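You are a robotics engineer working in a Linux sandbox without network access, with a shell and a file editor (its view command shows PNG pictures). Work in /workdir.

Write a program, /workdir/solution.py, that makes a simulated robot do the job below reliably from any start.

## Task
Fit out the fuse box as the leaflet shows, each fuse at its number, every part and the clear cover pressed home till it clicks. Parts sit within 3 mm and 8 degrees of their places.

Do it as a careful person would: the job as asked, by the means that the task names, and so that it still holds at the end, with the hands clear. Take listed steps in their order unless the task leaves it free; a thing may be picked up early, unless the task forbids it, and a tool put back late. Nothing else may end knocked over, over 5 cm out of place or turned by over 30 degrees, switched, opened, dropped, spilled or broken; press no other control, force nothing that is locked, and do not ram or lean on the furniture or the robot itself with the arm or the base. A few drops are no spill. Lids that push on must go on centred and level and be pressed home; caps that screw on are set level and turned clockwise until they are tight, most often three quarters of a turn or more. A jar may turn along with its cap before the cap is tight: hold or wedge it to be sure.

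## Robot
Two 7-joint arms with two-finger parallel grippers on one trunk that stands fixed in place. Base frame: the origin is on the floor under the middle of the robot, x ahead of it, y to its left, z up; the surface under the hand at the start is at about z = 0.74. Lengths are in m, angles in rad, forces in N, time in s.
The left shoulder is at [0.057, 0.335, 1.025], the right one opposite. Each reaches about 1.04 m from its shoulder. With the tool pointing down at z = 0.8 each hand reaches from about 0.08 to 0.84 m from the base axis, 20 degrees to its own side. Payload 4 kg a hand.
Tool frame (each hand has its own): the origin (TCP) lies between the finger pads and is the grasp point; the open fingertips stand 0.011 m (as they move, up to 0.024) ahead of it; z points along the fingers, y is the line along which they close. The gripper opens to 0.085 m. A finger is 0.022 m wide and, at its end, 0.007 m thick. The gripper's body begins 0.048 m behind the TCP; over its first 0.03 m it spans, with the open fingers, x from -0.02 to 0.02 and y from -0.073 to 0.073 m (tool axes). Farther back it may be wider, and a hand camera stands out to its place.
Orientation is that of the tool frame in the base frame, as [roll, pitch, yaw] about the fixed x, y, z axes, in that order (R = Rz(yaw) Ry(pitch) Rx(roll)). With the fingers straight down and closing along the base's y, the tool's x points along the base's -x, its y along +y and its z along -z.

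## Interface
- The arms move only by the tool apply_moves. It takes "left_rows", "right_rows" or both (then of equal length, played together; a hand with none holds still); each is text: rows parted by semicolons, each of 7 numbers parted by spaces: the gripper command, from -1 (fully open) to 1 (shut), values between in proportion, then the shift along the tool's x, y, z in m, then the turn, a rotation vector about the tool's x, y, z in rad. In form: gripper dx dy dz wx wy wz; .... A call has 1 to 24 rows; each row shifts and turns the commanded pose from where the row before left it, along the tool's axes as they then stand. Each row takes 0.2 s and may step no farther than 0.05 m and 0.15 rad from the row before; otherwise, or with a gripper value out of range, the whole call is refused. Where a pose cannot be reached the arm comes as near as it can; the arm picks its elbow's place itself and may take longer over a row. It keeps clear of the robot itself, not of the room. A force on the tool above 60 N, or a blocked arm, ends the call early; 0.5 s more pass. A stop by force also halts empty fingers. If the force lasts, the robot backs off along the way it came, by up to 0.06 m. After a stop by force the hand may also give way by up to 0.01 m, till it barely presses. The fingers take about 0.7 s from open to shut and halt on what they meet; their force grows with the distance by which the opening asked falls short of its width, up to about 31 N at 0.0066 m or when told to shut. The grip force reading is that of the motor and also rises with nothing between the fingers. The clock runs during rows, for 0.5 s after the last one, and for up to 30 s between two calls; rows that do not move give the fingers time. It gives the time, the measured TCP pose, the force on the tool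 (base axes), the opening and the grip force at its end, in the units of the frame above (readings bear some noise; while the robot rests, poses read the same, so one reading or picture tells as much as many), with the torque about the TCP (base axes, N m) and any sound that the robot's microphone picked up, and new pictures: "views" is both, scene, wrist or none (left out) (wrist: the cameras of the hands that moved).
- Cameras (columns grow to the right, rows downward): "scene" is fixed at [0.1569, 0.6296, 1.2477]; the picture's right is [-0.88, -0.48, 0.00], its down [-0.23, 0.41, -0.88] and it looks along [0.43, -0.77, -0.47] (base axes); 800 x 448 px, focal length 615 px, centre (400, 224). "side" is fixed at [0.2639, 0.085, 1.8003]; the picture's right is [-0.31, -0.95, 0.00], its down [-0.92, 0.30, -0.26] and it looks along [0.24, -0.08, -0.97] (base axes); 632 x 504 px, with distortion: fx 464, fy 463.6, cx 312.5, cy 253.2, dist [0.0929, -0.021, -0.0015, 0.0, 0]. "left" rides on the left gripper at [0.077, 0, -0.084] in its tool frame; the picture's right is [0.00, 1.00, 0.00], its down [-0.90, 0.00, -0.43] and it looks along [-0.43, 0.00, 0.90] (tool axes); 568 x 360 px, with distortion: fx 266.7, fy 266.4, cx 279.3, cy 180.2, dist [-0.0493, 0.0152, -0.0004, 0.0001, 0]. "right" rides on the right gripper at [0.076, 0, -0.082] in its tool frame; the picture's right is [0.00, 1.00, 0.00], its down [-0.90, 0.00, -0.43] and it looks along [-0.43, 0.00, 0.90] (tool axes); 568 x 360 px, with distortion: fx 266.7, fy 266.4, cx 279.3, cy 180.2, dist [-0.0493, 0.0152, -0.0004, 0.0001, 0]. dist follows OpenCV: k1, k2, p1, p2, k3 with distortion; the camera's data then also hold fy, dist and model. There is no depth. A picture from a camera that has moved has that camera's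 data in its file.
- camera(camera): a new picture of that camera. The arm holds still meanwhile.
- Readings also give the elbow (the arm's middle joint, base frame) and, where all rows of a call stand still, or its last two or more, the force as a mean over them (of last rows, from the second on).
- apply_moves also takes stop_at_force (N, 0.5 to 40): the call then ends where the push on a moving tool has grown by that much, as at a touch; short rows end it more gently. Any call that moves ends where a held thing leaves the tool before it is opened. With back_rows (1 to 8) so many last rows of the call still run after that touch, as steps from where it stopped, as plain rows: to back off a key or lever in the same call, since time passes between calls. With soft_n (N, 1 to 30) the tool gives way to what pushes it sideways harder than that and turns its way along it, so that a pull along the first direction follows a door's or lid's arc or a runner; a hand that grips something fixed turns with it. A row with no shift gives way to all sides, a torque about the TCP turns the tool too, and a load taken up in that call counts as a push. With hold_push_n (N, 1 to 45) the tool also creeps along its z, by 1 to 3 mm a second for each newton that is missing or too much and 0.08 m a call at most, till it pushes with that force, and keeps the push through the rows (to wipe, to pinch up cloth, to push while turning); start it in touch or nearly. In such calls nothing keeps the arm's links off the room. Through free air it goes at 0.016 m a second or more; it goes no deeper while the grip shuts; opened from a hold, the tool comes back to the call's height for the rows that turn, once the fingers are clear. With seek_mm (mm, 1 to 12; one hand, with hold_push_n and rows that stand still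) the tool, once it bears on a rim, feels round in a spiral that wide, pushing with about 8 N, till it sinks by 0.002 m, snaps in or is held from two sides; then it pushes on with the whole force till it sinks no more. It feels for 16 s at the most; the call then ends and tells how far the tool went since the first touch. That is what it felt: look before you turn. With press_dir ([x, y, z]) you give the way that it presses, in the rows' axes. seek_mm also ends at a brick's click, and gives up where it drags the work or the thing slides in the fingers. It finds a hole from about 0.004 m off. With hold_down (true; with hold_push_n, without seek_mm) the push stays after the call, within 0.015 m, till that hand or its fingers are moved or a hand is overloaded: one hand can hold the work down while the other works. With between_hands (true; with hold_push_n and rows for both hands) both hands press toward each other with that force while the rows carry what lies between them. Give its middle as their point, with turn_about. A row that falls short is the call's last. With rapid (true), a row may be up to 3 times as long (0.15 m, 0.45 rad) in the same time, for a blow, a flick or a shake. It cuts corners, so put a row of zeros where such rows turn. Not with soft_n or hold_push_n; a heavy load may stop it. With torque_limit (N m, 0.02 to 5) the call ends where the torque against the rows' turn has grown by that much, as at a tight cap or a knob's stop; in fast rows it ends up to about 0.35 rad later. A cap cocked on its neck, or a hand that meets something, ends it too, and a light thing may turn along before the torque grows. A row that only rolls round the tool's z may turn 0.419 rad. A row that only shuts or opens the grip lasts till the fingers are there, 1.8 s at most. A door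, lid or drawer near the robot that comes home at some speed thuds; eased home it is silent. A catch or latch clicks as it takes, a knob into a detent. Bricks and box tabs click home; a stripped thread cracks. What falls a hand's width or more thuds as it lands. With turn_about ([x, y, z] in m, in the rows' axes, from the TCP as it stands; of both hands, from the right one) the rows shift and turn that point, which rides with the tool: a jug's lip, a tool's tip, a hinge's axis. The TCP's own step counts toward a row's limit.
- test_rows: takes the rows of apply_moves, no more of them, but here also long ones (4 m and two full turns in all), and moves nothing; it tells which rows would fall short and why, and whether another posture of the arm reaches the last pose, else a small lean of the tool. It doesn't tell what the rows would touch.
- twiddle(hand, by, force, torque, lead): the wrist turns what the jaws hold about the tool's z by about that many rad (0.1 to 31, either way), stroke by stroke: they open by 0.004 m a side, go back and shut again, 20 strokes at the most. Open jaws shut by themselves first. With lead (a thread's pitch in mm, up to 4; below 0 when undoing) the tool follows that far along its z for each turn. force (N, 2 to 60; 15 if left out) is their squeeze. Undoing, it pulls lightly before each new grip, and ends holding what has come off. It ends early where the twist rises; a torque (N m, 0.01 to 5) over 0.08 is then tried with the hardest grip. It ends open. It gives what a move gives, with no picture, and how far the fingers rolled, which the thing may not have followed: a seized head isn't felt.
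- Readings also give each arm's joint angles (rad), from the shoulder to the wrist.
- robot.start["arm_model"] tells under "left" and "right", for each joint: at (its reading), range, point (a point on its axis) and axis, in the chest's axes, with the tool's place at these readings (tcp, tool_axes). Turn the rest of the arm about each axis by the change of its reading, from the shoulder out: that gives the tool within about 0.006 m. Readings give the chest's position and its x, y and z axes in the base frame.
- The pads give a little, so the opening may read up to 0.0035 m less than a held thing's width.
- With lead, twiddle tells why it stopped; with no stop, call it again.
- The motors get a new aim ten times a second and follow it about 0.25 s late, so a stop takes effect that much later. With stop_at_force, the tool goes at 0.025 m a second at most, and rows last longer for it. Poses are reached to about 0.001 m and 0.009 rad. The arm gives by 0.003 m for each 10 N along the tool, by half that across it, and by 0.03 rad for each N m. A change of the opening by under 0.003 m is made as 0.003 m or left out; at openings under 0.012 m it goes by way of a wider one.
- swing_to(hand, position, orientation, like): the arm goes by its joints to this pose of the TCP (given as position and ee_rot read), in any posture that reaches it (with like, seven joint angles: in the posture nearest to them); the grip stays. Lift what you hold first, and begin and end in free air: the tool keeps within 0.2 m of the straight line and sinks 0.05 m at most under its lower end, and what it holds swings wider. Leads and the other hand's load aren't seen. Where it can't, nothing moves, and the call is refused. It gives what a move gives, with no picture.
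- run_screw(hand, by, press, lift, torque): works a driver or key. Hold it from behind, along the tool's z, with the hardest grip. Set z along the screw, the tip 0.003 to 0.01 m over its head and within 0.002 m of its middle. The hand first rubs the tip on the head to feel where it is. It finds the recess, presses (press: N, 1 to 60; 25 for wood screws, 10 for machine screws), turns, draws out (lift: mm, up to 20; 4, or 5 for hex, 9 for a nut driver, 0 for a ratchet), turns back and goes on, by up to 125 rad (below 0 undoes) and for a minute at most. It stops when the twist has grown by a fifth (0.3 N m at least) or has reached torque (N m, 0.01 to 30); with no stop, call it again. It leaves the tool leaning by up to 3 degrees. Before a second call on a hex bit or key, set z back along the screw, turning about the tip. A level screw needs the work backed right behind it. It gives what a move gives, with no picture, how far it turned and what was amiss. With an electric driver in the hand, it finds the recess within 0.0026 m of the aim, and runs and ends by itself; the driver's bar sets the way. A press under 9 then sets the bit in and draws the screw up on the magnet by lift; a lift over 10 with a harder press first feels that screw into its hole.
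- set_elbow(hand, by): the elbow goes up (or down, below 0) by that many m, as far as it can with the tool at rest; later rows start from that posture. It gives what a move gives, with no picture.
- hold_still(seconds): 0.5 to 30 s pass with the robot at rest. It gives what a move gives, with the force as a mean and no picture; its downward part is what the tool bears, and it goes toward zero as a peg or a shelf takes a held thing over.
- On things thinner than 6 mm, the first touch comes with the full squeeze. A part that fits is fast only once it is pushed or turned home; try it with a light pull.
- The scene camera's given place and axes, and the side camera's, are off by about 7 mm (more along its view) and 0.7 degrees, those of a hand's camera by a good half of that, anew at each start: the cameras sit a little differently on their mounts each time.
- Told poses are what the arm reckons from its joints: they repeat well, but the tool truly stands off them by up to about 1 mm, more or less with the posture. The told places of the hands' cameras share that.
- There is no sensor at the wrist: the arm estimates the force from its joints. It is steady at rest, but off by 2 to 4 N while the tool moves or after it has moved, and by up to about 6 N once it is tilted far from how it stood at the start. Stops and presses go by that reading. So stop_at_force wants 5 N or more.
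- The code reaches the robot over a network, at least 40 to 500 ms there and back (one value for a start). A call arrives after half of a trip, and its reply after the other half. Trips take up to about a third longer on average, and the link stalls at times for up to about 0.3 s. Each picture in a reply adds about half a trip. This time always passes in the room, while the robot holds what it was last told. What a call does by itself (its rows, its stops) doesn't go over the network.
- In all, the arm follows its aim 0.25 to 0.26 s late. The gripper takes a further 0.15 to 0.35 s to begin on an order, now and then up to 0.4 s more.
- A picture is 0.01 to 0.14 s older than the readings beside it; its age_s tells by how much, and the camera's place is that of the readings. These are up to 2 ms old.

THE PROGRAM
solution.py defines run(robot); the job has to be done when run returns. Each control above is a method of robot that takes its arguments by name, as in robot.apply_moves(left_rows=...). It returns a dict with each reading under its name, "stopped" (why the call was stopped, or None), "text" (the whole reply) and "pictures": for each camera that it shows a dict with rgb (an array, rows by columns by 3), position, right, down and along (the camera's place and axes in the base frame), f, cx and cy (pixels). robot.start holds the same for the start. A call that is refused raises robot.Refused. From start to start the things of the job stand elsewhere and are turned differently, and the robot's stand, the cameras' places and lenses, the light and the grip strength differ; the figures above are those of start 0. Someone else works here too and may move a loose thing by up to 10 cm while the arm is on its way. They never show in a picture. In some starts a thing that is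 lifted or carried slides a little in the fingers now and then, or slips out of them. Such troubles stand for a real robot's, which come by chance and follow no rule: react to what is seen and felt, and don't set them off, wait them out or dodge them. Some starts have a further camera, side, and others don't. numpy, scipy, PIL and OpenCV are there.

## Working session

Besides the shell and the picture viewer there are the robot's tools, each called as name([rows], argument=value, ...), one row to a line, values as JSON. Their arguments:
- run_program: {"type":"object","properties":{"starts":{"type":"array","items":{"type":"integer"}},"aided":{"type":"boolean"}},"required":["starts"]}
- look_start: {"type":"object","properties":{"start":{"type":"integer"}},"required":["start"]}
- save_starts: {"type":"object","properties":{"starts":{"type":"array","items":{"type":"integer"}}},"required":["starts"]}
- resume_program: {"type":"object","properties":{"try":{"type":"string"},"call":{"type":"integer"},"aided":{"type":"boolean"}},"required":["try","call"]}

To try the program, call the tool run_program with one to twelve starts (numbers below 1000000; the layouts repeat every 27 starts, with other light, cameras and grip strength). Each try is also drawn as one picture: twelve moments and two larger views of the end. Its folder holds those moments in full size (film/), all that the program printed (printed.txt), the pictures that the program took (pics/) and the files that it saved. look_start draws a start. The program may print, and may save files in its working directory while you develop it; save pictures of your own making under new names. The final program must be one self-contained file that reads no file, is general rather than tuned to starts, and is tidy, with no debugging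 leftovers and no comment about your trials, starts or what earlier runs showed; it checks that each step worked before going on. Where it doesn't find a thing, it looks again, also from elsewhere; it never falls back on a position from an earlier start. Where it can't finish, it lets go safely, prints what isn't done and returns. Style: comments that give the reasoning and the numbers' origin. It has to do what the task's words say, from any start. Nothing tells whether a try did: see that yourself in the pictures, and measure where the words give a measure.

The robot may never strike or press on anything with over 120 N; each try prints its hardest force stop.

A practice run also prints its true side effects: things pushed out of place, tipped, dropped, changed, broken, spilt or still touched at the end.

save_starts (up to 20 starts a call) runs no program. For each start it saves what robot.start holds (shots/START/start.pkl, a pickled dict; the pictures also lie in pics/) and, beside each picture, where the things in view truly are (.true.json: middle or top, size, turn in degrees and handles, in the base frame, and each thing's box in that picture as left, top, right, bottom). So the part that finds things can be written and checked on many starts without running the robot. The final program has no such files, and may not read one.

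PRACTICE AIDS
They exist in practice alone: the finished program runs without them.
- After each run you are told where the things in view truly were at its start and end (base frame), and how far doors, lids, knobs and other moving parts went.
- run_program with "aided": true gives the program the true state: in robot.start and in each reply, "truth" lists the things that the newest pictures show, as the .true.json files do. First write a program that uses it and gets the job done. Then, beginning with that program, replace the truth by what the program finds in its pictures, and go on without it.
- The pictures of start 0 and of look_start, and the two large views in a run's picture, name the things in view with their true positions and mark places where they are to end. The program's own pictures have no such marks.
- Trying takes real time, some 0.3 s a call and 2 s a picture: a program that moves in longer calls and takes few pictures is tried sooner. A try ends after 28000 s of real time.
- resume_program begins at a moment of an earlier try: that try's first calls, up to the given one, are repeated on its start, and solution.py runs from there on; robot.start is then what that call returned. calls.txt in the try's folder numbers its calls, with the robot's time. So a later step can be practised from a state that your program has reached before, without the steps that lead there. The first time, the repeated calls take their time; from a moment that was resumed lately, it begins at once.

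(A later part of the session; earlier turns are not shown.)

```bash
cd /workdir && sed -n 268,290p src/h_work.py && cat src/a_base.py src/b_hand.py
```

```text
    def stages(self, kind):
        """(cost, pose) of the free places before the box where the right hand could pick up such a part."""
        hand = self.right
        # The wrist is most at ease where the hand points a little away from the robot, rather than straight left.
        x, y, heading = grid(np.arange(-0.23, -0.1, 0.02), np.arange(-0.24, 0.4, 0.02), (-25, -15, -5, 3)).T
        height = (kind.height if kind is COVER else kind.thickness) / 2
        axes = self.bench.box @ frame(np.c_[x, y, np.full(len(x), height - BOX_HEIGHT)], np.outer(heading * DEG, Z))
        poses = axes @ ready_pose(kind, (0, 0, 0), np.eye(4))
        tools = poses @ seating_grip(kind)
        things = self.bench.clutter() + self.bench.furniture()
        shape = finger_shape(kind.width + 2 * SIDE_ROOM, kind.width) + HAND_BODY
        room = np.minimum(shape.gaps(tools, things, 0.02), kind.shape.gaps(poses, things, 0.045) - 0.025)
        costs = (np.hypot(axes[:, 0, 3] - 0.42, axes[:, 1, 3] - 0.11) * 8 + np.abs(heading + 15) / 20
                 + (0.02 - room) * 100 + 2 * ~hand.in_reach(tools @ BACK_OFF, 0.015) + RANDOM.uniform(0, 0.3, len(x)))
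        usable = (room > 3 * MM) & hand.in_reach(tools, 0.04) & hand.in_reach(tools @ BACK_OFF)
        return [(costs[k], axes[k]) for k in costs.argsort() if usable[k]]

    def lay_down(self, hand):
        """Lays the held part on a free place, and looks how it came to lie."""
        kind, shape, options = hand.kind, hand.shape(), []
        for (cost, stage), (effort, lean), turn in itertools.product(self.stages(kind)[:8], laying_leans(kind, hand.held),
                                                                     (0, -90, 90, 180)):
import functools
import itertools
import re

import cv2
import numpy as np
from scipy.ndimage import map_coordinates
from scipy.spatial.transform import Rotation

MM = 0.001
DEG = np.pi / 180
X, Y, Z = np.eye(3)


# ---------------------------------------------------------------- geometry

def frame(at=(0, 0, 0), turn=(0, 0, 0)):
    """A 4 x 4 pose from a place and a rotation vector, or many poses from many of them."""
    at, turn = np.broadcast_arrays(np.array(at, float), np.array(turn, float))
    pose = np.tile(np.eye(4), (*at.shape[:-1], 1, 1))
    pose[..., :3, :3] = Rotation.from_rotvec(turn.reshape(-1, 3).copy()).as_matrix().reshape(*at.shape, 3)
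    pose[..., :3, 3] = at
    return pose


def inverse(pose):
    return np.linalg.inv(pose)


def place(pose, points):
    return np.asarray(points) @ pose[:3, :3].T + pose[:3, 3]


def turn_of(pose):
    return Rotation.from_matrix(pose[:3, :3]).as_rotvec()


def shifted(pose, by):
    return frame(by) @ pose


def nudged(pose, step):
    """The pose after a small step in its own axes: three shifts in mm, three turns in mrad."""
    return pose @ frame(step[..., :3] * MM, step[..., 3:] * MM)


def apart(a, b):
    """Distance and angle between two poses."""
    return np.linalg.norm(a[:3, 3] - b[:3, 3]), np.linalg.norm(turn_of(inverse(a) @ b))


def between(a, b, share):
    pose = a @ frame(turn=turn_of(inverse(a) @ b) * share)
    pose[:3, 3] = a[:3, 3] + (b[:3, 3] - a[:3, 3]) * share
    return pose


def unit(vectors):
    return vectors / np.maximum(np.linalg.norm(vectors, axis=-1, keepdims=True), 1e-12)


def grid(*axes):
    """All combinations of the values, one to a row."""
    return np.array(list(itertools.product(*axes)), float)


def compass(count, first=0.0):
    """So many level directions, evenly all round."""
    angles = first + np.arange(count) * 2 * np.pi / count
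    return np.c_[np.cos(angles), np.sin(angles), np.zeros(count)]


class Shape:
    """A set of cuboids: the poses of their middles and their half sizes."""

    def __init__(self, poses=(), halves=()):
        self.poses, self.halves = np.reshape(poses, (-1, 4, 4)), np.reshape(halves, (-1, 3))

    @classmethod
    def spans(cls, *cuboids):
        """From the ranges of x, y and z of each cuboid, in mm."""
        low, high = np.moveaxis(np.sort(cuboids) * MM, -1, 0)
        return cls(frame((low + high) / 2), (high - low) / 2)

    def __add__(self, other):
        return Shape(np.r_[self.poses, other.poses], np.r_[self.halves, other.halves])

    def moved(self, pose):
        """The shape at this pose, or its copies at these poses."""
        poses = np.reshape(pose, (-1, 1, 4, 4))
        return type(self)(poses @ self.poses, np.tile(self.halves, (len(poses), 1)))

    def grown(self, by):
        return type(self)(self.poses, self.halves + by)

    def corners(self):
        local = grid(*[(-1, 1)] * 3) * self.halves[:, None]
        return (local @ self.poses[:, :3, :3].transpose(0, 2, 1) + self.poses[:, None, :3, 3]).reshape(-1, 3)

    def near(self, point, reach):
        """Those cuboids that come within about that reach of the point."""
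        local = ((point - self.poses[:, None, :3, 3]) @ self.poses[:, :3, :3])[:, 0]
        keep = (np.abs(local) < self.halves + reach).all(1)
        return Shape(self.poses[keep], self.halves[keep])

    def depths(self, eye, rays):
        """How far along each ray from the eye each cuboid begins (infinite where the ray misses it)."""
        turns = self.poses[:, :3, :3].transpose(0, 2, 1)
        start = np.float32(turns @ (eye - self.poses[:, :3, 3])[..., None])
        ways = (np.float32(turns).reshape(-1, 3) @ np.float32(rays).T).reshape(len(turns), 3, len(rays))
        enter, leave = self.crossings(start, ways + np.float32(1e-12), np.float32(self.halves[..., None]))
        return np.where((enter < leave) & (leave > 0), enter, np.inf)

    @staticmethod
    def crossings(start, ways, halves):
        middle, half = -start / ways, np.abs(halves / ways)
        return (middle - half).max(1), (middle + half).min(1)

    def hides(self, points, eye):
        """Whether the shape stands between the eye and each point."""
        return (self.depths(eye, points - eye) < 1).any(0)

    def gaps(self, poses, other, far=0.03):
        """For each pose of this shape its gap to the other, up to far; below 0 where they overlap.
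        It is the widest gap along the 15 axes that can part two cuboids."""
        own = self.moved(poses)
        reach, other_reach = ((np.abs(s.poses[:, :3, :3]) @ s.halves[..., None])[..., 0] for s in (own, other))
        offsets = other.poses[:, :3, 3] - own.poses[:, None, :3, 3]
        i, j = np.nonzero((np.abs(offsets) < reach[:, None] + other_reach + far).all(-1))
        back = own.poses[i, :3, :3].transpose(0, 2, 1)
        turn, t = back @ other.poses[j, :3, :3], back @ offsets[i, j][..., None]
        a, b, size = own.halves[i][:, :, None], other.halves[j][:, None], np.abs(turn)
        p, q = [1, 2, 0], [2, 0, 1]
        faces = np.abs(t) - a - (size * b).sum(2, keepdims=True)
        other_faces = np.abs((t * turn).sum(1, keepdims=True)) - b - (size * a).sum(1, keepdims=True)
        edges = (np.abs(t[:, q] * turn[:, p] - t[:, p] * turn[:, q]) - a[:, p] * size[:, q] - a[:, q] * size[:, p]
                 - b[..., p] * size[..., q] - b[..., q] * size[..., p])
        edges = np.where(size < 0.999, edges / np.sqrt(np.maximum(1 - turn ** 2, 1e-6)), -np.inf)
        gaps = np.full(len(own.poses) // len(self.poses), far)
        np.minimum.at(gaps, i // len(self.poses), np.maximum(np.maximum(faces, other_faces), edges).max((1, 2)))
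        return gaps


class Can(Shape):
    """Cylinders round the z axes of the cuboids. Only rays tell them from cuboids."""

    @staticmethod
    def crossings(start, ways, halves):
        enter, leave = Shape.crossings(start[:, 2:], ways[:, 2:], halves[:, 2:])
        speed = (ways[:, :2] ** 2).sum(1)
        middle = -(start[:, :2] * ways[:, :2]).sum(1) / speed
        half = np.sqrt(np.maximum(middle ** 2 - ((start[:, :2] ** 2).sum(1) - halves[:, 0] ** 2) / speed, 0))
        return np.maximum(enter, middle - half), np.minimum(leave, middle + half)


class Mirror(Can):
    """Shiny cylinders, of which only those places count that throw a ray back upward."""

    def depths(self, eye, rays):
        depths = super().depths(eye, rays)
        cans, hits = np.nonzero(np.isfinite(depths))
        ways, axes = rays[hits], self.poses[cans, :3, 2]
        spots = eye + ways * depths[cans, hits, None] - self.poses[cans, :3, 3]
        normals = unit(spots - axes * (spots * axes).sum(1, keepdims=True))
        downward = ways[:, 2] < 2 * normals[:, 2] * (ways * normals).sum(1)
        depths[cans[downward], hits[downward]] = np.inf
        return depths


# ---------------------------------------------------------------- the robot

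FULL_OPENING = 0.085
ROW_SHIFT, ROW_TURN = 0.048, 0.148      # just inside the limits of one row
WRIST_TO_TCP, ARM_REACH = 0.3095, (0.30, 0.722)      # from the arm model; the reach is shoulder to wrist
CAMERA = frame((0.0765, 0, -0.083), -Y * 25.5 * DEG)     # in the tool frame; its z is the line of sight
PAD_HALF_WIDTH, TIP_THICKNESS = 0.011, 0.007
SAG = 65 * DEG      # left to itself, the arm may swing its elbow down; at some 110 degrees it meets the table
NO_PART = 2 * MM        # no part is this thin, wherever it is held
# Pressing down, the arm gives by 0.6 mm for each newton, and also yields away from its shoulder by
# 0.27 of that. A push that is steered as much toward the shoulder puts no side load on the part.
GIVE, STEER = 0.6 * MM, 0.27


def pointing_down(at, yaw=0.0, lean=0.0):
    """A tool pose. Yaw 0 has the camera on the robot's side; a lean above 0 tips the hand toward
    its camera, so that the camera sinks."""
    return frame(at, Z * yaw) @ frame(turn=Y * (np.pi - lean))


def looking_at(target, distance, yaw, lean):
    """The tool pose whose camera has the target in the middle of its picture."""
    tool = pointing_down((0, 0, 0), yaw, lean)
    return shifted(tool, target - place(tool @ CAMERA, Z * distance))


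def tip_reach(opening):
    """How far the fingertips stand ahead of the TCP. Each finger rides on a 57.5 mm link, which
    gives the 11 mm (open) and 24 mm (shut) of the data sheet."""
    return np.sqrt(0.0575 ** 2 - (opening / 2 - 0.0056) ** 2) - 0.033


def finger_shape(opening, narrowest=None):
    """The room that the fingers take between two openings, measured in pictures from the other hand."""
    narrowest = opening if narrowest is None else narrowest
    inner, outer, tip = narrowest / 2 / MM, opening / 2 / MM, tip_reach(narrowest) / MM
    links = [(11, 0, 7.5, -38, 0), (8, 7, 13, -38, -5), (14, 0, 14, -55, -28), (18, 0, 34, -65, -40)]
    return Shape.spans(*[((-x, x), (side * (inner + y0), side * (outer + y1)), (tip + z0, tip + z1))
                         for x, y0, y1, z0, z1 in links for side in (-1, 1)],
                       *[((-20, 20), (side * inner, side * 75), (-95, tip - 62)) for side in (-1, 1)])


PALM = Shape.spans(((-20, 20), (-42, 42), (-100, -48)))
HAND_BODY = PALM + Shape.spans(((-38, 38), (-38, 38), (-310, -98)),     # wrist
                               ((-57, -30), (-18, 18), (-120, -79)),    # plug
                               ((38, 82), (-46, 46), (-163, -138)),     # the arm's own sensor head
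                               ((61, 99), (-20, 20), (-117, -83)))      # camera


def tipping(pose, way):
    """The least turn that brings the tool to point this way."""
    axis = np.cross(pose[:3, 2], way)
    return unit(axis) * np.arctan2(np.linalg.norm(axis), pose[:3, 2] @ way)


def raised(pose, height, upright):
    """The pose lifted to that height, if it is lower, and if asked tipped to point straight down."""
    middle = pose[:3, 3]
    return frame(np.maximum(middle, (-9, -9, height)), tipping(pose, -Z) * upright) @ shifted(pose, -middle)


def sweep(a, b, long_way=False):
    """Poses a row apart from a to b: the TCP goes straight while the tool tips over and rolls."""
    tip = tipping(a, b[:3, 2])
    roll = turn_of(inverse(frame(turn=tip) @ a) @ b)[2]
    roll -= long_way * np.copysign(2 * np.pi, roll)
    count = int(max(np.hypot(roll, np.linalg.norm(tip)) / ROW_TURN, apart(a, b)[0] / ROW_SHIFT) * 1.01 + 0.999)
    shares = np.arange(1, count + 1)[:, None] / count
    poses = frame(turn=tip * shares) @ a @ frame(turn=Z * roll * shares)
    poses[:, :3, 3] = a[:3, 3] + (b[:3, 3] - a[:3, 3]) * shares
    return list(poses)


class Arm:
    """An arm's joints. They may take many postures for one pose of the tool, and which one they end
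    in depends on the way there, so each way is played through beforehand."""

    EASY = np.array([-0.43, 0.3, 0, 1.7, 0, 1.14, 0])       # turned outward, elbow up, tool down, all stops far

    def __init__(self, model, chest):
        self.readings, self.points = np.array(model["at"]), np.add(model["point"], chest)
        self.axes, (self.low, self.high) = unit(np.array(model["axis"])), np.transpose(model["range"])
        self.tool = frame(np.add(model["tcp"], chest), turn_of(np.transpose(model["tool_axes"])))

    def posed(self, joints):
        """The tool's pose, its Jacobian, and how far the elbow has swung off the top of its circle."""
        turns = frame(self.points, self.axes * (joints - self.readings)[:, None]) @ frame(-self.points)
        links = np.array(list(itertools.accumulate(turns, np.matmul)))
        axes, points = ((links[:, :3, :3] @ vectors[..., None])[..., 0] for vectors in (self.axes, self.points))
        tool, points = links[-1] @ self.tool, points + links[:, :3, 3]
        shoulder, elbow, wrist = points[1::2]
        sag = np.arccos(np.clip(np.dot(*unit(np.cross(wrist - shoulder, [elbow - shoulder, Z]))), -1, 1))
        return tool, np.c_[np.cross(axes, tool[:3, 3] - points), axes].T, sag

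    def after(self, joints, path, most_sag=SAG):
        """The joints at the path's end, if they move as little as they can, like the robot's.
        None where they fall behind or the elbow sinks too low."""
        for goal in path:
            for _ in range(3):
                tool, jacobian, sag = self.posed(joints)
                miss, free = np.r_[goal[:3, 3] - tool[:3, 3], turn_of(goal @ inverse(tool))], np.ones(7, bool)
                for _ in range(2):      # a joint at its stop leaves the work to the others
                    usable = jacobian * free
                    aim = joints + usable.T @ np.linalg.solve(usable @ usable.T + 0.02 ** 2 * np.eye(6), miss)
                    free &= (self.low < aim) & (aim < self.high)
                joints = np.clip(aim, self.low, self.high)
            if np.linalg.norm(miss) > 0.02 or sag > most_sag:
                return None
        return joints

    def strain(self, joints, *paths):
        """How near to their stops (some 3 rad away) the joints end on each of these paths in turn."""
        total = 0
        for path in paths:
            joints = self.after(joints, path)
            if joints is None:
                return np.inf
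            total += (((joints - self.EASY) / 3) ** 4).sum()
        return total


class Setback(Exception):
    """A step did not work out and has to start over. Where a part was lost, its kind and place are given."""

    def __init__(self, message, lost=None):
        super().__init__(message)
        self.lost = lost


class Hand:
    """One arm with its gripper and camera."""

    def __init__(self, robot, name):
        self.robot, self.name = robot, name
        self.side = 1 if name == "left" else -1
        self.shoulder = np.array([0.057, 0.335 * self.side, 1.025])
        self.arm = Arm(robot.start["arm_model"][name], robot.start["chest position"])
        self.rest = self.arm.posed(Arm.EASY)[0]     # clear of the other arm's work
        self.bias = np.zeros(3)         # by how much this arm's reckoning differs from the right one's
        self.mount = np.zeros(6)        # the camera's true pose against its told one
        self.asked = FULL_OPENING
        self.kind, self.held = None, None       # what it holds, and the pose of that in the tool frame
        self.taken_at = None            # the tool's pose when it took hold of that
        self.clicked = False            # a catch was heard to take, and not heard to let go since
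        self.pops = []                  # where it was when a catch was heard to let go
        self.lead = np.zeros(3)         # how far a push has left the commanded pose ahead of the true one
        self.read(robot.start)

    def read(self, reply):
        self.reply = reply
        self.pose = frame(reply[self.name + "_position"] - self.bias,
                          Rotation.from_euler("xyz", reply[self.name + "_ee_rot"]).as_rotvec())
        self.opening, self.joints = reply[self.name + "_gripper_width"], np.array(reply[self.name + "_joint angles"])
        for sound in re.findall(r"snap|pop", " ".join(re.findall(r"heard:.*", reply["text"]))):
            self.clicked = sound == "snap"
            self.pops += [self.pose[:3, 3]] * (sound == "pop")

    def order(self, control, **arguments):
        """Calls one of the robot's controls, and sees whether the hand still holds what it held."""
        try:
            self.read(getattr(self.robot, control)(**arguments))
        except self.robot.Refused as refusal:
            raise Setback(f"the {self.name} arm refused: {refusal}") from refusal
        if self.kind and (self.opening < NO_PART or "left the tool" in str(self.reply["stopped"])):
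            lost, self.kind, self.held = (self.kind, (self.pose @ self.held)[:3, 3]), None, None
            raise Setback("it slipped out of the fingers", lost)

    def shape(self):
        if self.kind:
            return finger_shape(self.opening) + HAND_BODY + self.kind.shape.moved(self.held)
        return finger_shape(max(self.opening, self.asked), min(self.opening, self.asked)) + HAND_BODY

    def in_reach(self, poses, margin=0.0):
        span = np.linalg.norm(poses[..., :3, 3] - poses[..., :3, 2] * WRIST_TO_TCP - self.shoulder, axis=-1)
        return (ARM_REACH[0] + margin < span) & (span < ARM_REACH[1] - margin)

    def rows(self, poses):
        """The rows that lead from the measured pose through these poses."""
        grip = np.clip(1 - 2 * self.asked / FULL_OPENING, -1, 1)
        steps = inverse(np.array([self.pose, *poses[:-1]])) @ poses
        return [" ".join(f"{value:.6f}" for value in (grip, *step[:3, 3], *turn_of(step))) for step in steps]

    def move(self, *goals, opening=None, step=ROW_SHIFT, **options):
        """Goes through the goals in straight lines. Gives False where a touch that was asked for ended it."""
        self.asked = self.asked if opening is None else min(opening, FULL_OPENING)
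        poses = [self.pose]
        for goal in goals or [self.pose]:
            last = poses[-1]
            count = int(max(np.divide(apart(last, goal), (step, ROW_TURN)))) + 1
            poses += [between(last, goal, (k + 1) / count) for k in range(count)]
        rows = self.rows(poses[1:])
        for first in range(0, len(rows), 24):
            self.order("apply_moves", **{self.name + "_rows": "; ".join(rows[first:first + 24])}, **options)
            if self.reply["stopped"]:
                self.lead = np.zeros(3)
                if not options:
                    raise Setback(f"the {self.name} arm stopped: {self.reply['stopped']}")
                return False
        return True

    def rise(self, by):
        """Goes straight up. After a push, the commanded pose first comes back to the true one."""
        eased, self.lead = shifted(self.pose, -self.lead), np.zeros(3)
        self.move(eased, shifted(eased, Z * by))

    def let_go(self, rise):
        self.kind = self.held = None
        self.move(opening=self.opening + 2 * 4 * MM)
        self.rise(rise)

    def draw_up(self, by):
        """Lifts what it holds. A part that is wedged in is rocked and pulled, as hard as the grip bears."""
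        bottom = self.pose[2, 3]
        if not self.move(shifted(self.pose, Z * 0.012), stop_at_force=14):
            for force in (20, 28, 35):
                rocking = [self.pose @ frame(X * MM * aside) for aside in (3, 6, 3, -3, -6, -3) * 2]
                self.move(*rocking, self.pose, hold_push_n=force, press_dir=self.pose[2, :3].tolist())
                if self.pose[2, 3] > bottom + 0.012:
                    break
            else:
                self.let_go(by)
                raise Setback("it is wedged in")
        self.rise(max(0, bottom + by - self.pose[2, 3]))

    def touch_down(self, tool, *on_the_way, farther=5 * MM):
        """Sinks to the pose and a little farther, till the fingertips or what they hold meet something:
        a touch gives the height more exactly than the arm's reckoning does. Gives whether it got that low."""
        for _ in range(3):      # friction in the joints may pass for a touch
            self.move(*on_the_way, shifted(tool, -Z * farther), step=2 * MM, stop_at_force=6)
            if self.pose[2, 3] < tool[2, 3] + 2 * MM:
                break
        return self.pose[2, 3] < tool[2, 3] + 3.5 * MM

    def push(self, force, *goals, steer=STEER):
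        """Presses down with this force, on the spot or along the goals."""
        way = unit(-Z + steer * unit((self.shoulder - self.pose[:3, 3]) * (1, 1, 0)))
        self.lead = way * force * GIVE
        self.move(*(goals or [self.pose] * 6), step=2.5 * MM, hold_push_n=force,
                  press_dir=(way @ self.pose[:3, :3]).tolist())

    def can_follow(self, path):
        """Asks the robot whether its joints allow the path."""
        picks = np.unique(np.linspace(0, len(path) - 1, 24).round().astype(int))
        rows = "; ".join(self.rows([path[k] for k in picks]))
        return "every row is in reach" in self.robot.test_rows(**{self.name + "_rows": rows})["text"]

    def paths(self, goal, obstacles):
        """Ways to the goal that clear the obstacles, each as low as it can be. The tool may roll either way
        round, and may stand upright in between, which leads the wrist back out of a backward bend."""
        shape = self.shape()
        # The arm lags and cuts corners, so it gets 20 mm of room wherever its ends have as much.
        room = shape.gaps([self.pose, goal], obstacles, 0.021).min() - MM
        leaning = max(self.pose[2, 2], goal[2, 2]) > -np.cos(35 * DEG)
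        for upright, long_way in itertools.product({False, leaning}, (False, True)):
            for height in (0, 0.84, 0.88, 0.93, 1.0)[int(upright):]:
                up, over = (raised(pose, height, upright) for pose in (self.pose, goal))
                path = sweep(self.pose, up) + sweep(up, over, long_way) + sweep(over, goal) or [goal]
                if shape.gaps(path, obstacles, 0.021).min() >= room:
                    yield path
                    break

    def reach(self, goal, obstacles, then=()):
        """Takes the easiest clear path that the joints allow, with the poses that are to follow it.
        Gives whether the hand arrived."""
        if not self.in_reach(np.array([goal, *then])).all():
            return False
        if self.arm.posed(self.joints)[2] > SAG:
            self.untwist()
        plans = [(self.arm.strain(self.joints, path, then) + len(path) / 50, path)
                 for path in self.paths(goal, obstacles)]
        for cost, path in sorted(plans, key=lambda plan: plan[0]):
            if cost < np.inf and self.can_follow([*path, *then]):
                # The robot may move its joints otherwise than foreseen, so the rest is played through anew.
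                while path and self.arm.after(self.joints, path, SAG + 15 * DEG) is not None:
                    self.move(*path[:16])
                    path = path[16:]
                return self.at(goal)
        return False

    def at(self, goal):
        distance, angle = apart(self.pose, goal)
        return distance < 0.012 and angle < 0.06

    def untwist(self):
        """Swings to its resting place in the easy posture, from a height that clears all on the table.
        The robot refuses swings that stray far from the straight line, so it goes in stages."""
        if not self.at(self.rest):
            self.move(shifted(self.pose, (-0.05, 0, max(0, 1.0 - self.pose[2, 3]))))
        stages = int(np.abs(self.joints - Arm.EASY).max() / 1.2) + 1
        for joints in np.linspace(self.joints, Arm.EASY, stages + 1)[1:]:
            tool = self.arm.posed(joints)[0]
            self.order("swing_to", hand=self.name, position=tool[:3, 3].tolist(), like=joints.tolist(),
                       orientation=Rotation.from_matrix(tool[:3, :3]).as_euler("xyz").tolist())

    def park(self, obstacles):
        """Goes to its resting place, and untwists the arm where that has wound itself up."""
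        there = self.at(self.rest) or self.reach(self.rest, obstacles)
        if not there or np.abs(self.joints - Arm.EASY).max() > 0.5:
            self.untwist()

    def look(self):
        return View(self.robot.camera(camera=self.name)["pictures"][self.name], self)
```

```bash
cd /workdir && cat src/e_parts.py src/d_box.py
```

```text
# ---------------------------------------------------------------- the parts

class Kind:
    """A kind of part, with sizes in mm as measured in close pictures. Its frame has the origin in
    the middle of the body, x along the width, y through the thickness and z away from the pins."""

    def __init__(self, name, colours, size, pins, grip, force):
        self.name, self.colours = name, colours
        self.size = np.array(size) * MM
        self.width, self.thickness, self.height = self.size
        self.body = Shape(np.eye(4), self.size / 2)
        pins = Shape.spans(*pins).moved(frame(-Z * self.height / 2)) if pins else Shape()
        self.shape = self.body + pins
        self.looks = [(self.body, colours), (pins, METAL)]      # the pieces that a camera sees
        self.pin_length = -self.shape.corners()[:, 2].min() - self.height / 2
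        self.radius = np.linalg.norm(self.shape.corners(), axis=1).max()
        self.grip = grip * MM       # how far above the body's foot the fingertips take it
        self.force = force          # a little more than its catch takes (N)
        self.cloud = np.concatenate([place(pose, grid(*[np.linspace(-1, 1, 9)] * 3) * half)
                                     for pose, half in zip(self.shape.poses, self.shape.halves)])


def blades(inner, outer, length, rows=(0,)):
    return [((side * inner, side * outer), (y - 0.6, y + 0.6), (-length, 0)) for side in (-1, 1) for y in rows]


FUSES = {amps: Kind(f"{colour} {amps} A fuse", {colour: 1, "white": 0.4}, (19.6, 5.6, 13.3),
                    blades(1.7, 7.4, 6.7), 10.5, 14)
         for amps, colour in {30: "green", 20: "yellow", 15: "blue", 10: "red", 5: "orange", 3: "purple"}.items()}
BLACK_RELAY, WHITE_RELAY = (Kind(f"{name} relay", {name: 1, "grey": grey}, (22, 15, 25.3),
                                 blades(2.1, 8, 7.7, (-4, 4)), 18, 20)
                            for name, grey in (("black", 0.45), ("white", 0.9)))
IGNITER = Kind("igniter", {"blue": 1}, (53.3, 24, 35.5), [((-14.5, 14.5), (-6, 6), (-11.5, 0))], 20, 24)
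DIODE = Kind("diode", {"brown": 1}, (18, 10.6, 17), blades(1.7, 7.2, 7), 12, 18)
FLASHER = Kind("flasher", dict(white=1, grey=1, black=0.7), (28, 28, 33), blades(1.7, 9.1, 9), 20, 18)
# Its can shows grey where it mirrors the ceiling, and elsewhere whatever it lies on.
FLASHER.looks = [(Mirror.spans(((-14.1, 14.1), (-14.1, 14.1), (-11.5, 16))), FLASHER.colours),
                 (Can.spans(((-14, 14), (-14, 14), (-11.5, 16.5))), FLASHER.colours | dict(wood=0.5)),
                 (Can.spans(((-14.5, 14.5), (-14.5, 14.5), (-16.5, -11.5))), dict(black=1, grey=0.3)),
                 (FLASHER.looks[1][0], METAL | dict(black=0.55, wood=0.35))]
COVER = Kind("cover", dict(grey=1, white=1, blue=0.5), (31, 135, 27), [], 15, 24)      # the blue plate shows through it
COVER.looks = [(Shape.spans(((-15.5, 15.5), (-67.5, 67.5), (12, 13.5))), COVER.colours)]        # its walls hardly show
KINDS = [*FUSES.values(), BLACK_RELAY, WHITE_RELAY, FLASHER, IGNITER, DIODE, COVER]
LOOKALIKES = [(BLACK_RELAY, WHITE_RELAY, FLASHER, COVER), (FUSES[15], IGNITER)]

# The ways to rest on a level top; where the pins point sideways, they point along y.
FLAT, UPRIGHT, HEAD_DOWN = frame(turn=X * np.pi / 2), np.eye(4), frame(turn=X * np.pi)
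ON_EDGE = FLAT @ frame(turn=Z * np.pi / 2)
HALF_TURN = frame(turn=Z * np.pi)       # every part looks and fits the same after this
PLAUSIBLE = 0.55        # a guess that stands out less than this from what is round it is dropped
RANDOM = np.random.default_rng(0)


def resting(kind, rest, floor, slotted=False):
    """The pose of a part that rests that way on the floor. If that has slots, an upright one has its pins in one."""
    bearing = kind.body if rest is UPRIGHT and slotted else kind.shape
    return shifted(rest, Z * (floor - bearing.moved(rest).corners()[:, 2].min()))


class Sight:
    """The pixels of one view round a place, as rays, and how well each suits each piece of a part."""

    def __init__(self, view, kind, middle, bench):
        pitch, reach = place(inverse(view.pose), middle)[2] / view.focal[0], 1.25 * kind.radius + 6 * MM
        stride = int(reach / pitch / 60) + 1
        columns, rows = (np.arange(max(at - reach / pitch, 0), min(at + reach / pitch, size), stride).astype(int)
                         for at, size in zip(view.pixels(middle), view.size))
        patch = np.ix_(rows, columns)
        self.eye, self.kind, self.rays = view.eye, kind, view.rays(grid(rows, columns)[:, ::-1])
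        self.pixel_area = (stride * pitch) ** 2

        def depth(shape):
            return (shape.near(middle, 2 * reach) + view.fingers).depths(self.eye, self.rays).min(0)

        @functools.cache
        def shown(name, fine):
            """How likely each ray shows this material, and the same where no known thing could have given it.
            The lettering on the case may pass for pins, but is too fine to pass for a body."""
            share = cv2.GaussianBlur(view.shows({name: 1}), (0, 0), 0.8)[patch].ravel()
            lettering = LABELS.moved(bench.box) if fine and name in NEUTRAL else Shape()
            return np.array([share, share * np.isinf(depth(bench.lookalikes(view, name) + lettering))])

        # A ray counts 1 if it tells of the piece, -1 if it shows another colour, -0.3 if it is explained already.
        shares = [sum(shown(name, number > 0) * weight for name, weight in colours.items())
                  for number, (_, colours) in enumerate(kind.looks)]
        self.suits = [0.7 * own + 1.3 * telling - 1 for own, telling in shares]
        self.telling, self.screen = 2 * shares[0][1] - 1, depth(bench.fixtures())

    def covered(self, poses, picks=slice(None), grown=0.0):
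        """For each piece of the part and each pose, the rays that meet this piece first."""
        rays = self.rays[picks]
        depths = np.array([shape.grown(grown).moved(poses).depths(self.eye, rays)
                           .reshape(-1, len(shape.poses), len(rays)).min(1) for shape, _ in self.kind.looks])
        return (depths == depths.min(0)) & (depths < self.screen[picks])

    def scores(self, poses, picks=slice(None)):
        """The area that suits the part at each pose, less the area that doesn't."""
        return self.pixel_area * sum(hit @ suit[picks] for hit, suit in zip(self.covered(poses, picks), self.suits))

    def ranks(self, poses):
        """Like scores, but quicker: only a sample of the rays on which the poses differ is cast."""
        hits = self.covered(poses[:6])
        picks = np.flatnonzero((hits != hits[:, :1]).any((0, 1)))
        return max(1, len(picks) / 400) * self.scores(poses, RANDOM.permutation(np.r_[picks, 0])[:400])

    def contrast(self, pose):
        """The area in sight of those pieces that differ from wood, and how much better their colour
        suits there than in a band round the part (1 at best)."""
        inside = self.covered(pose)[:, 0] & [["wood" not in colours] for _, colours in self.kind.looks]
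        near, far = (self.covered(pose, grown=by * MM).any((0, 1)) for by in (2, 5))
        inner, outer = ((values * zone).sum() / max(zone.sum(), 1)
                        for values, zone in ((self.suits, inside), (self.telling, far & ~near)))
        return inside.sum() * self.pixel_area, (inner - outer) / 2


def polish(sights, pose, axes, spread, rounds, fault=lambda poses: 0):
    """Improves a pose by the cross-entropy method: random steps (mm and degrees, in the given axes,
    about the part's middle), of which the best set the next round's middle and spread."""
    pivot = frame(pose[:3, 3], turn_of(axes))

    def stepped(steps):
        return pivot @ frame(steps[..., :3], steps[..., 3:]) @ inverse(pivot) @ pose

    mean, scatter = np.zeros(6), np.diag((spread * np.repeat([MM, DEG], 3)) ** 2)
    for _ in range(rounds):
        steps = RANDOM.multivariate_normal(np.zeros(6), scatter, 24, method="eigh", check_valid="ignore")
        steps = np.stack([steps, -steps], 1).reshape(-1, 6)
        poses = stepped(mean + steps)
        best = steps[np.argsort(fault(poses) - sum(sight.ranks(poses) for sight in sights))[:10]]
        mean, scatter = mean + best.mean(0), 0.3 * scatter + 0.7 * best.T @ best / len(best)
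    return stepped(mean)


class Part:
    """A loose part near a place, with the pose that suits the three best views of it."""

    def __init__(self, kind, middle, views, bench, careful=False):
        self.kind, self.inspected = kind, careful
        self.views = sorted((view for view in views if view.faces(middle)), key=lambda view: view.rating(middle))[:3]
        sights = [Sight(view, kind, middle, bench) for view in self.views]
        fixtures = bench.fixtures().near(middle, 3 * kind.radius)

        def scores(poses):
            return sum(sight.scores(poses) for sight in sights)

        def merit(fit):
            # Nearly all parts lie flat, so another way of resting has to suit a twentieth better.
            return scores(fit[0])[0] * (1 if fit[2] is FLAT else 0.95)

        # What seems to lie on a rack or a socket may lie beside it, on the table or on the case.
        floor, ground = (1 - shape.depths(np.r_[middle[:2], 1], -Z[None]).min(initial=1 - bench.table)
                         for shape in (fixtures, CASE.grown((-4 * MM, -4 * MM, 0)).moved(bench.box)))
        floors = {floor, ground} if floor > ground + 5 * MM else {floor}
        rests = [UPRIGHT] if kind is COVER else [FLAT, UPRIGHT, HEAD_DOWN] + [ON_EDGE] * (kind is not FLASHER)
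        headings = frame(np.r_[middle[:2], 0], np.outer(np.arange(0, 180, 15) * DEG, Z))
        roll, shift, fits = 30 * (kind is FLASHER), 2 + 0.08 * kind.radius / MM, []
        for rest, floor in itertools.product(rests, floors):
            pose = resting(kind, rest, floor, slotted=floor > ground + 7 * MM and floor > TABLE + 12 * MM)
            first = headings[sum(sight.ranks(headings @ pose) for sight in sights).argmax()]
            # The body's outline hardly tells which end has the pins, so all four ways get a chance.
            for quarter in range(4 if abs(rest[2, 2]) < 0.5 else 1):
                axes = first @ frame(turn=Z * quarter * np.pi / 2)
                spread = [shift, shift, 0, 0, roll * (rest is FLAT), 8]
                fits.append((polish(sights, axes @ pose, axes, spread, 4), rest is FLAT, rest))
        likely = sorted(fits, key=merit)[-4:]
        fits = [(polish(sights, pose, level_axes(pose), [0.8, 0.8, 0, 0, roll * flat / 2, 2], 8), flat, rest)
                for pose, flat, rest in likely[-2:]]
        self.pose, _, self.rest = max(fits, key=merit)
        self.crowded = kind.shape.gaps(self.pose, (RACKS + HARDWARE).moved(bench.box))[0] < 3 * MM
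        if self.crowded and len(sights) > 1 and careful:
            # It may lean on what it touches. It can neither sink into that nor float above it.
            slotless = (TABLE_TOP + HARDWARE).moved(bench.box).near(middle, 3 * kind.radius)

            def fault(poses):
                sunk = -np.minimum(kind.body.gaps(poses, fixtures), kind.shape.gaps(poses, slotless))
                afloat = kind.shape.gaps(poses, fixtures)
                return len(sights) * kind.radius * (1.5 * np.maximum(sunk - MM, 0) + 0.7 * np.maximum(afloat - MM, 0))

            poses = np.array([polish(sights, shifted(pose, 3 * MM * Z), np.eye(4), [2, 2, 2.5, 18, 18, 8], 16, fault)
                              for pose, _, _ in likely + fits])
            worth = scores(poses) - fault(poses)
            if worth.max() > 1.03 * (scores(self.pose) - fault(self.pose))[0]:
                self.pose, self.rest = poses[worth.argmax()], None
        if kind is FLASHER and careful:
            self.find_roll(sights)
        self.score = scores(self.pose)[0] / len(sights)
        self.area, self.quality = self.standing_out(sights)

    def find_roll(self, sights):
        """Turns the flasher about its axis till its blades fit. Each view may be shifted a little by itself."""
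        shifts = frame(grid(*[(-0.7 * MM, 0, 0.7 * MM)] * 2, [0]))
        foot = place(self.pose, -Z * self.kind.height / 2)
        for rolls in (np.arange(-90, 90, 10), np.arange(-12, 13, 2)):
            poses, total = self.pose @ frame(turn=np.outer(rolls * DEG, Z)), 0
            for sight in sights:
                picks = np.linalg.norm(np.cross(unit(sight.rays), foot - sight.eye), axis=1) < 15 * MM
                if picks.any():
                    total = total + np.max([sight.scores(shift @ poses, picks) for shift in shifts], 0)
            self.pose = poses[np.convolve(np.pad(total, 1, "edge"), (1, 2, 1), "valid").argmax()]

    def standing_out(self, sights):
        areas, contrasts = np.transpose([sight.contrast(self.pose) for sight in sights])
        return areas.max(), areas @ contrasts / max(areas.sum(), 1e-9)

    def track(self, view, bench):
        """Trims the pose to a new close view. Gives whether the part lies as was thought."""
        sight, before = Sight(view, self.kind, self.middle, bench), self.pose
        # One view may be too flat to tell the heading, so a heading that came from three close ones stays.
        self.pose = polish([sight], before, np.eye(4), [1.5, 1.5, 0, 0, 0, 0 if self.inspected else 3], 10)
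        distance, angle = apart(before, self.pose)
        if distance > 6 * MM or angle > 12 * DEG or self.standing_out([sight])[1] < 0.45:
            # A side that lies in the shade may pass for wood, and so lead the fit astray.
            self.pose = before
            return self.inspected and self.standing_out([sight])[1] > 0.15
        if self.inspected or self.kind is COVER:
            return True
        # Seen from afar, the wrong side may have been taken for the one with the pins.
        turned = frame(self.middle, np.outer((1, 2, 3), Z * np.pi / 2)) @ shifted(self.pose, -self.middle)
        rivals = np.array([polish([sight], pose, np.eye(4), [1.5, 1.5, 0, 0, 0, 1], 4) for pose in turned])
        sights = [sight] + [Sight(earlier, self.kind, self.middle, bench) for earlier in self.views]
        own, *others = sum(sight.scores(np.r_[[self.pose], rivals]) for sight in sights)
        return own > 0.98 * max(others)

    def doubt(self):
        """Notes that its pose is not to be relied on till it has been looked at closely again."""
        self.rest, self.inspected = None, False

    @property
    def lies_free(self):
        """Whether it rests on the open table in its usual way."""
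        return self.rest is (UPRIGHT if self.kind is COVER else FLAT) and not self.crowded

    @property
    def needs_a_look(self):
        """Whether the pose, or the kind, may be wrong. A plainly seen part stands out by 0.8 or more."""
        return not self.inspected and (not self.lies_free or self.kind is FLASHER or self.quality < 0.75)

    @property
    def middle(self):
        return self.pose[:3, 3]

    def shape(self):
        return self.kind.shape.moved(self.pose)

    def overlaps(self, other):
        return self.kind.body.gaps(self.pose, other.shape())[0] < -3 * MM


def has_shifted(view, kind, pose):
    """Whether a fuse that is held upright has slid or turned in the fingers. Down the picture its side
    and its top are two bands on the table; their bounds tell its place, and their widths its turn."""
    across, up = view.tool[:3, 1], pose[:3, 2]
    near = np.cross(up, across)
    near *= np.sign(near @ (view.eye - pose[:3, 3]))
    slides, turns = grid(np.arange(-8, 8, 0.1) * MM, np.arange(-30, 18) * DEG).T
    poses = frame(pose[:3, 3] + np.outer(slides, up), np.outer(turns, np.cross(near, up)))
    edges = np.array([near * y * kind.thickness / 2 + up * z * kind.height / 2 for y, z in ((1, -1), (1, 1), (-1, 1))])
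    bounds = view.pixels(edges @ poses[:, :3, :3].transpose(0, 2, 1) + poses[:, None, :3, 3])[..., 1]
    rows = np.arange(bounds.min() - 2, bounds.max() + 2, 0.1)
    columns = view.pixels(pose[:3, 3] + np.outer(np.linspace(-0.4, 0.4, 17) * kind.width, across))[:, 0]
    tones = np.median(np.log(view.colours(np.stack(np.meshgrid(columns, rows), -1)) + 15), 1)
    tones -= 0.6 * tones.mean(1, keepdims=True)     # hue counts for more than brightness
    sums = np.cumsum(np.r_[[np.zeros(3)], tones - tones.mean(0)], 0)
    bounds = np.pad(np.searchsorted(rows, bounds), ((0, 0), (1, 1)), constant_values=(0, len(rows)))
    best = ((np.diff(sums[bounds], axis=1) ** 2).sum(-1) / np.maximum(np.diff(bounds), 1)).sum(1).argmax()
    # Blur widens the bright top, so that a fuse that sits true reads as -1.8 +- 0.9 mm and -9 +- 1.5 degrees.
    return abs(slides[best] + 1.8 * MM) > 4 * MM or abs(turns[best] + 9 * DEG) > 4.5 * DEG


def level_axes(pose):
    """Level axes whose y points the way of the part's pins or, if it stands, of its own y."""
    way = -pose[:3, 2] if abs(pose[2, 2]) < 0.9 else pose[:3, 1]
    return frame(turn=Z * np.arctan2(-way[0], way[1]))


# ---------------------------------------------------------------- the fuse box

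# Sizes in mm, measured in close pictures. The box's frame has its origin in the middle of the top
# of the fuse block, x toward the relays and y toward the 30 A end.
TABLE, BOX_HEIGHT = 0.74, 31 * MM
SLACK = [0.4, 0.4, 0.4, 1, 1, 1]
FUSE_SLOTS = [(0, 56 - 16 * k, 0) for k in range(8)]
RELAY_SOCKETS = [(68, 56 - 36 * k, 6) for k in range(4)]
FLASHER_SLOT, IGNITER_SOCKET, DIODE_SLOT = (68, -94, 2), (36, -146, 5), (0, -98, 0)
PLATE = Shape.spans(((-39, 111), (-192, 108), (-31, -21)))
# Each socket: the middle of its top, and the half sizes of its outside and of its hole.
SOCKETS = ([((0, 0, 0), (12.35, 64.35), None)] + [(at, None, (8.5, 1.7)) for at in FUSE_SLOTS]
           + [(at, (14.65, 10.9), (12.0, 8.35)) for at in RELAY_SOCKETS]
           + [(FLASHER_SLOT, (15.35, 15.35), (9.9, 1.65)), (IGNITER_SOCKET, (21.3, 12.3), (15.9, 7.3)),
              (DIODE_SLOT, (12.35, 8.3), (8.5, 1.7))])
BOX_EDGES = Edges([row for at, *halves in SOCKETS for half, sign in zip(halves, (1, -1)) if half
                   for row in Edges.rim(*at, *half, sign)])


def spot_box(view, near=None):
    """How well the box's pattern of grey sockets on black shows in the picture, and at what pose."""
    pitch = 1.5
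    xs, ys = np.arange(-16, 90, pitch), np.arange(-165, 75, pitch)
    pattern = np.zeros((len(xs), len(ys)), np.float32)
    for (x, y, _), *halves in SOCKETS:
        for half, shade in zip(halves, (1, 0)):
            if half:
                pattern[np.ix_(np.abs(xs - x) < half[0], np.abs(ys - y) < half[1])] = shade
    if near is None:
        near, margin, yaws = frame(view.on_level(view.centre, TABLE + BOX_HEIGHT)[0]), 180, np.arange(-12, 13, 3)
    else:
        margin, yaws = 36, (-1.5, 0, 1.5)
    rows, columns = (np.arange(span[0] - margin, span[-1] + margin, pitch) * MM for span in (xs, ys))
    finds = []
    # Several heights are tried, since the camera may sit 15 mm off along its line of sight.
    for yaw, rise in grid(yaws, np.arange(-16, 25, 8)):
        plane = near @ frame(Z * rise * MM, Z * yaw * DEG)
        grey = np.log(view.plan(np.float32(view.rgb.min(-1)), plane, rows, columns) + 8)
        _, match, _, (column, row) = cv2.minMaxLoc(cv2.matchTemplate(grey, pattern, cv2.TM_CCOEFF_NORMED))
        finds.append((match, plane @ frame(np.array([row * pitch - margin, column * pitch - margin, -3]) * MM)))
    return max(finds, key=lambda find: find[0])


def box_edges(view, pose, screen=Shape()):
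    return BOX_EDGES.only(view.sees(place(pose, BOX_EDGES.points), screen))


def calibrate(hand, views, rough):
    """Finds the box's pose and the camera's true place on the hand from views all round the box.
    Gives the box's pose, or None where too few views fitted."""
    step, good = np.zeros(6), []
    for view in views:
        # Each view is first made to fit by itself; what all have in common then goes to the mount.
        error = inverse(view.pose) @ rough @ inverse(spot_box(view, rough)[1]) @ view.pose
        view.slack[:] = np.r_[error[:3, 3], turn_of(error)] / MM
        share, = adjust(lambda: [(view, lambda: rough, box_edges(view, rough))], [view.slack], [[30] * 6],
                        (5, 4, 3, 2, 1.5))
        if share > 0.6:
            good.append(view)
    if len(good) < 4:
        return None
    adjust(lambda: [(view, lambda: nudged(rough, step), box_edges(view, rough)) for view in good],
           [hand.mount, step, *[view.slack for view in good]],
           [[5, 5, 8, 10, 10, 10], [30, 30, 1, 1, 1, 50], *[SLACK] * len(good)], (1.5, 1.5, 1.5))
    return nudged(rough, step)


def rod(a, b, radius):
    """A round rod from a to b, in mm, as two crossed bars."""
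    a, b = np.array([a, b]) * MM
    along = unit(b - a)
    across, pose = unit(np.cross(Z, along)), frame((a + b) / 2)
    pose[:3, :3] = np.transpose([along, across, np.cross(along, across)])
    half = np.linalg.norm(b - a) / 2 + 3 * MM
    return Shape([pose] * 2, [(half, radius * MM, radius * MM / 2), (half, radius * MM / 2, radius * MM)])


# What is bolted down round the box: four wooden racks (x, half width, y from and to, top), their
# feet and bolts, and the cable.
RACK_SPANS = [(-19, 16, 168, 328, -17), (81, 16, 168, 328, -17), (-19, 18, -452, -272, -16), (81, 22, -452, -272, -13.5)]
RACKS = Shape.spans(*[((x - half, x + half), (a - foot, b + foot), (-31, -27.5 if foot else top))
                      for x, half, a, b, top in RACK_SPANS for foot in (0, 20)])
BOLTS = Shape.spans(*[((x - 6, x + 6), (y - 6, y + 6), (-31, -23))
                      for x, _, a, b, _ in RACK_SPANS for y in (a - 10, b + 10)],
                    *[((x - 6, x + 6), (y - 6, y + 6), (-21, -16.5)) for x in (-28, 100) for y in (-181, 97)])
CABLE_PATH = [(67, -164, -14), (67, -198, -14), (80, -209, -17), (100, -217, -23), (139, -217, -24)]
GROMMET = Shape.spans(((-13.5, 13.5), (-5.6, 5.6), (0, 4))).moved(
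    frame(np.array([139, -217, -31]) * MM, np.outer((0, 45, 90, 135), Z * DEG)))      # a disc, as an octagon
CABLE = sum((rod(a, b, 6.5) for a, b in zip(CABLE_PATH, CABLE_PATH[1:])), GROMMET)
CASE = Shape.spans(((-31.5, 96), (-167, 80), (-21, -8)))
BLOCKS = Shape.spans(*[((x - half[0], x + half[0]), (y - half[1], y + half[1]), (-8, z))
                       for (x, y, z), half, _ in SOCKETS if half])
TABLE_TOP = Shape.spans(((-400, 600), (-900, 900), (-90, -31)))
TABLE_AREA = Shape.spans(((-345, 600), (-655, 570), (-31, 60)))      # the room over the table, short of its edges
HARDWARE = PLATE + CASE + BLOCKS + BOLTS + CABLE
# The colours that the box itself shows: the case, what is on it, and the plate's rim round it.
LABELS = Shape.spans(*[((x - 4, x + 4), ys, (-9, -8)) for x, ys in ((-23, (-111, 62)), (45, (-106, 71)), (4, (-155, -137)))])
RIM = Shape.spans(*[(xs, (-192, 108), (-31, -21)) for xs in ((-39, -31), (95, 111))],
                  *[((-39, 111), ys, (-31, -21)) for ys in ((-192, -166), (79, 108))])
BOX_LOOKS = [(CASE, ["black"]), (BLOCKS + BOLTS + CABLE, NEUTRAL), (RIM, ["blue", "black", "grey"])]
```

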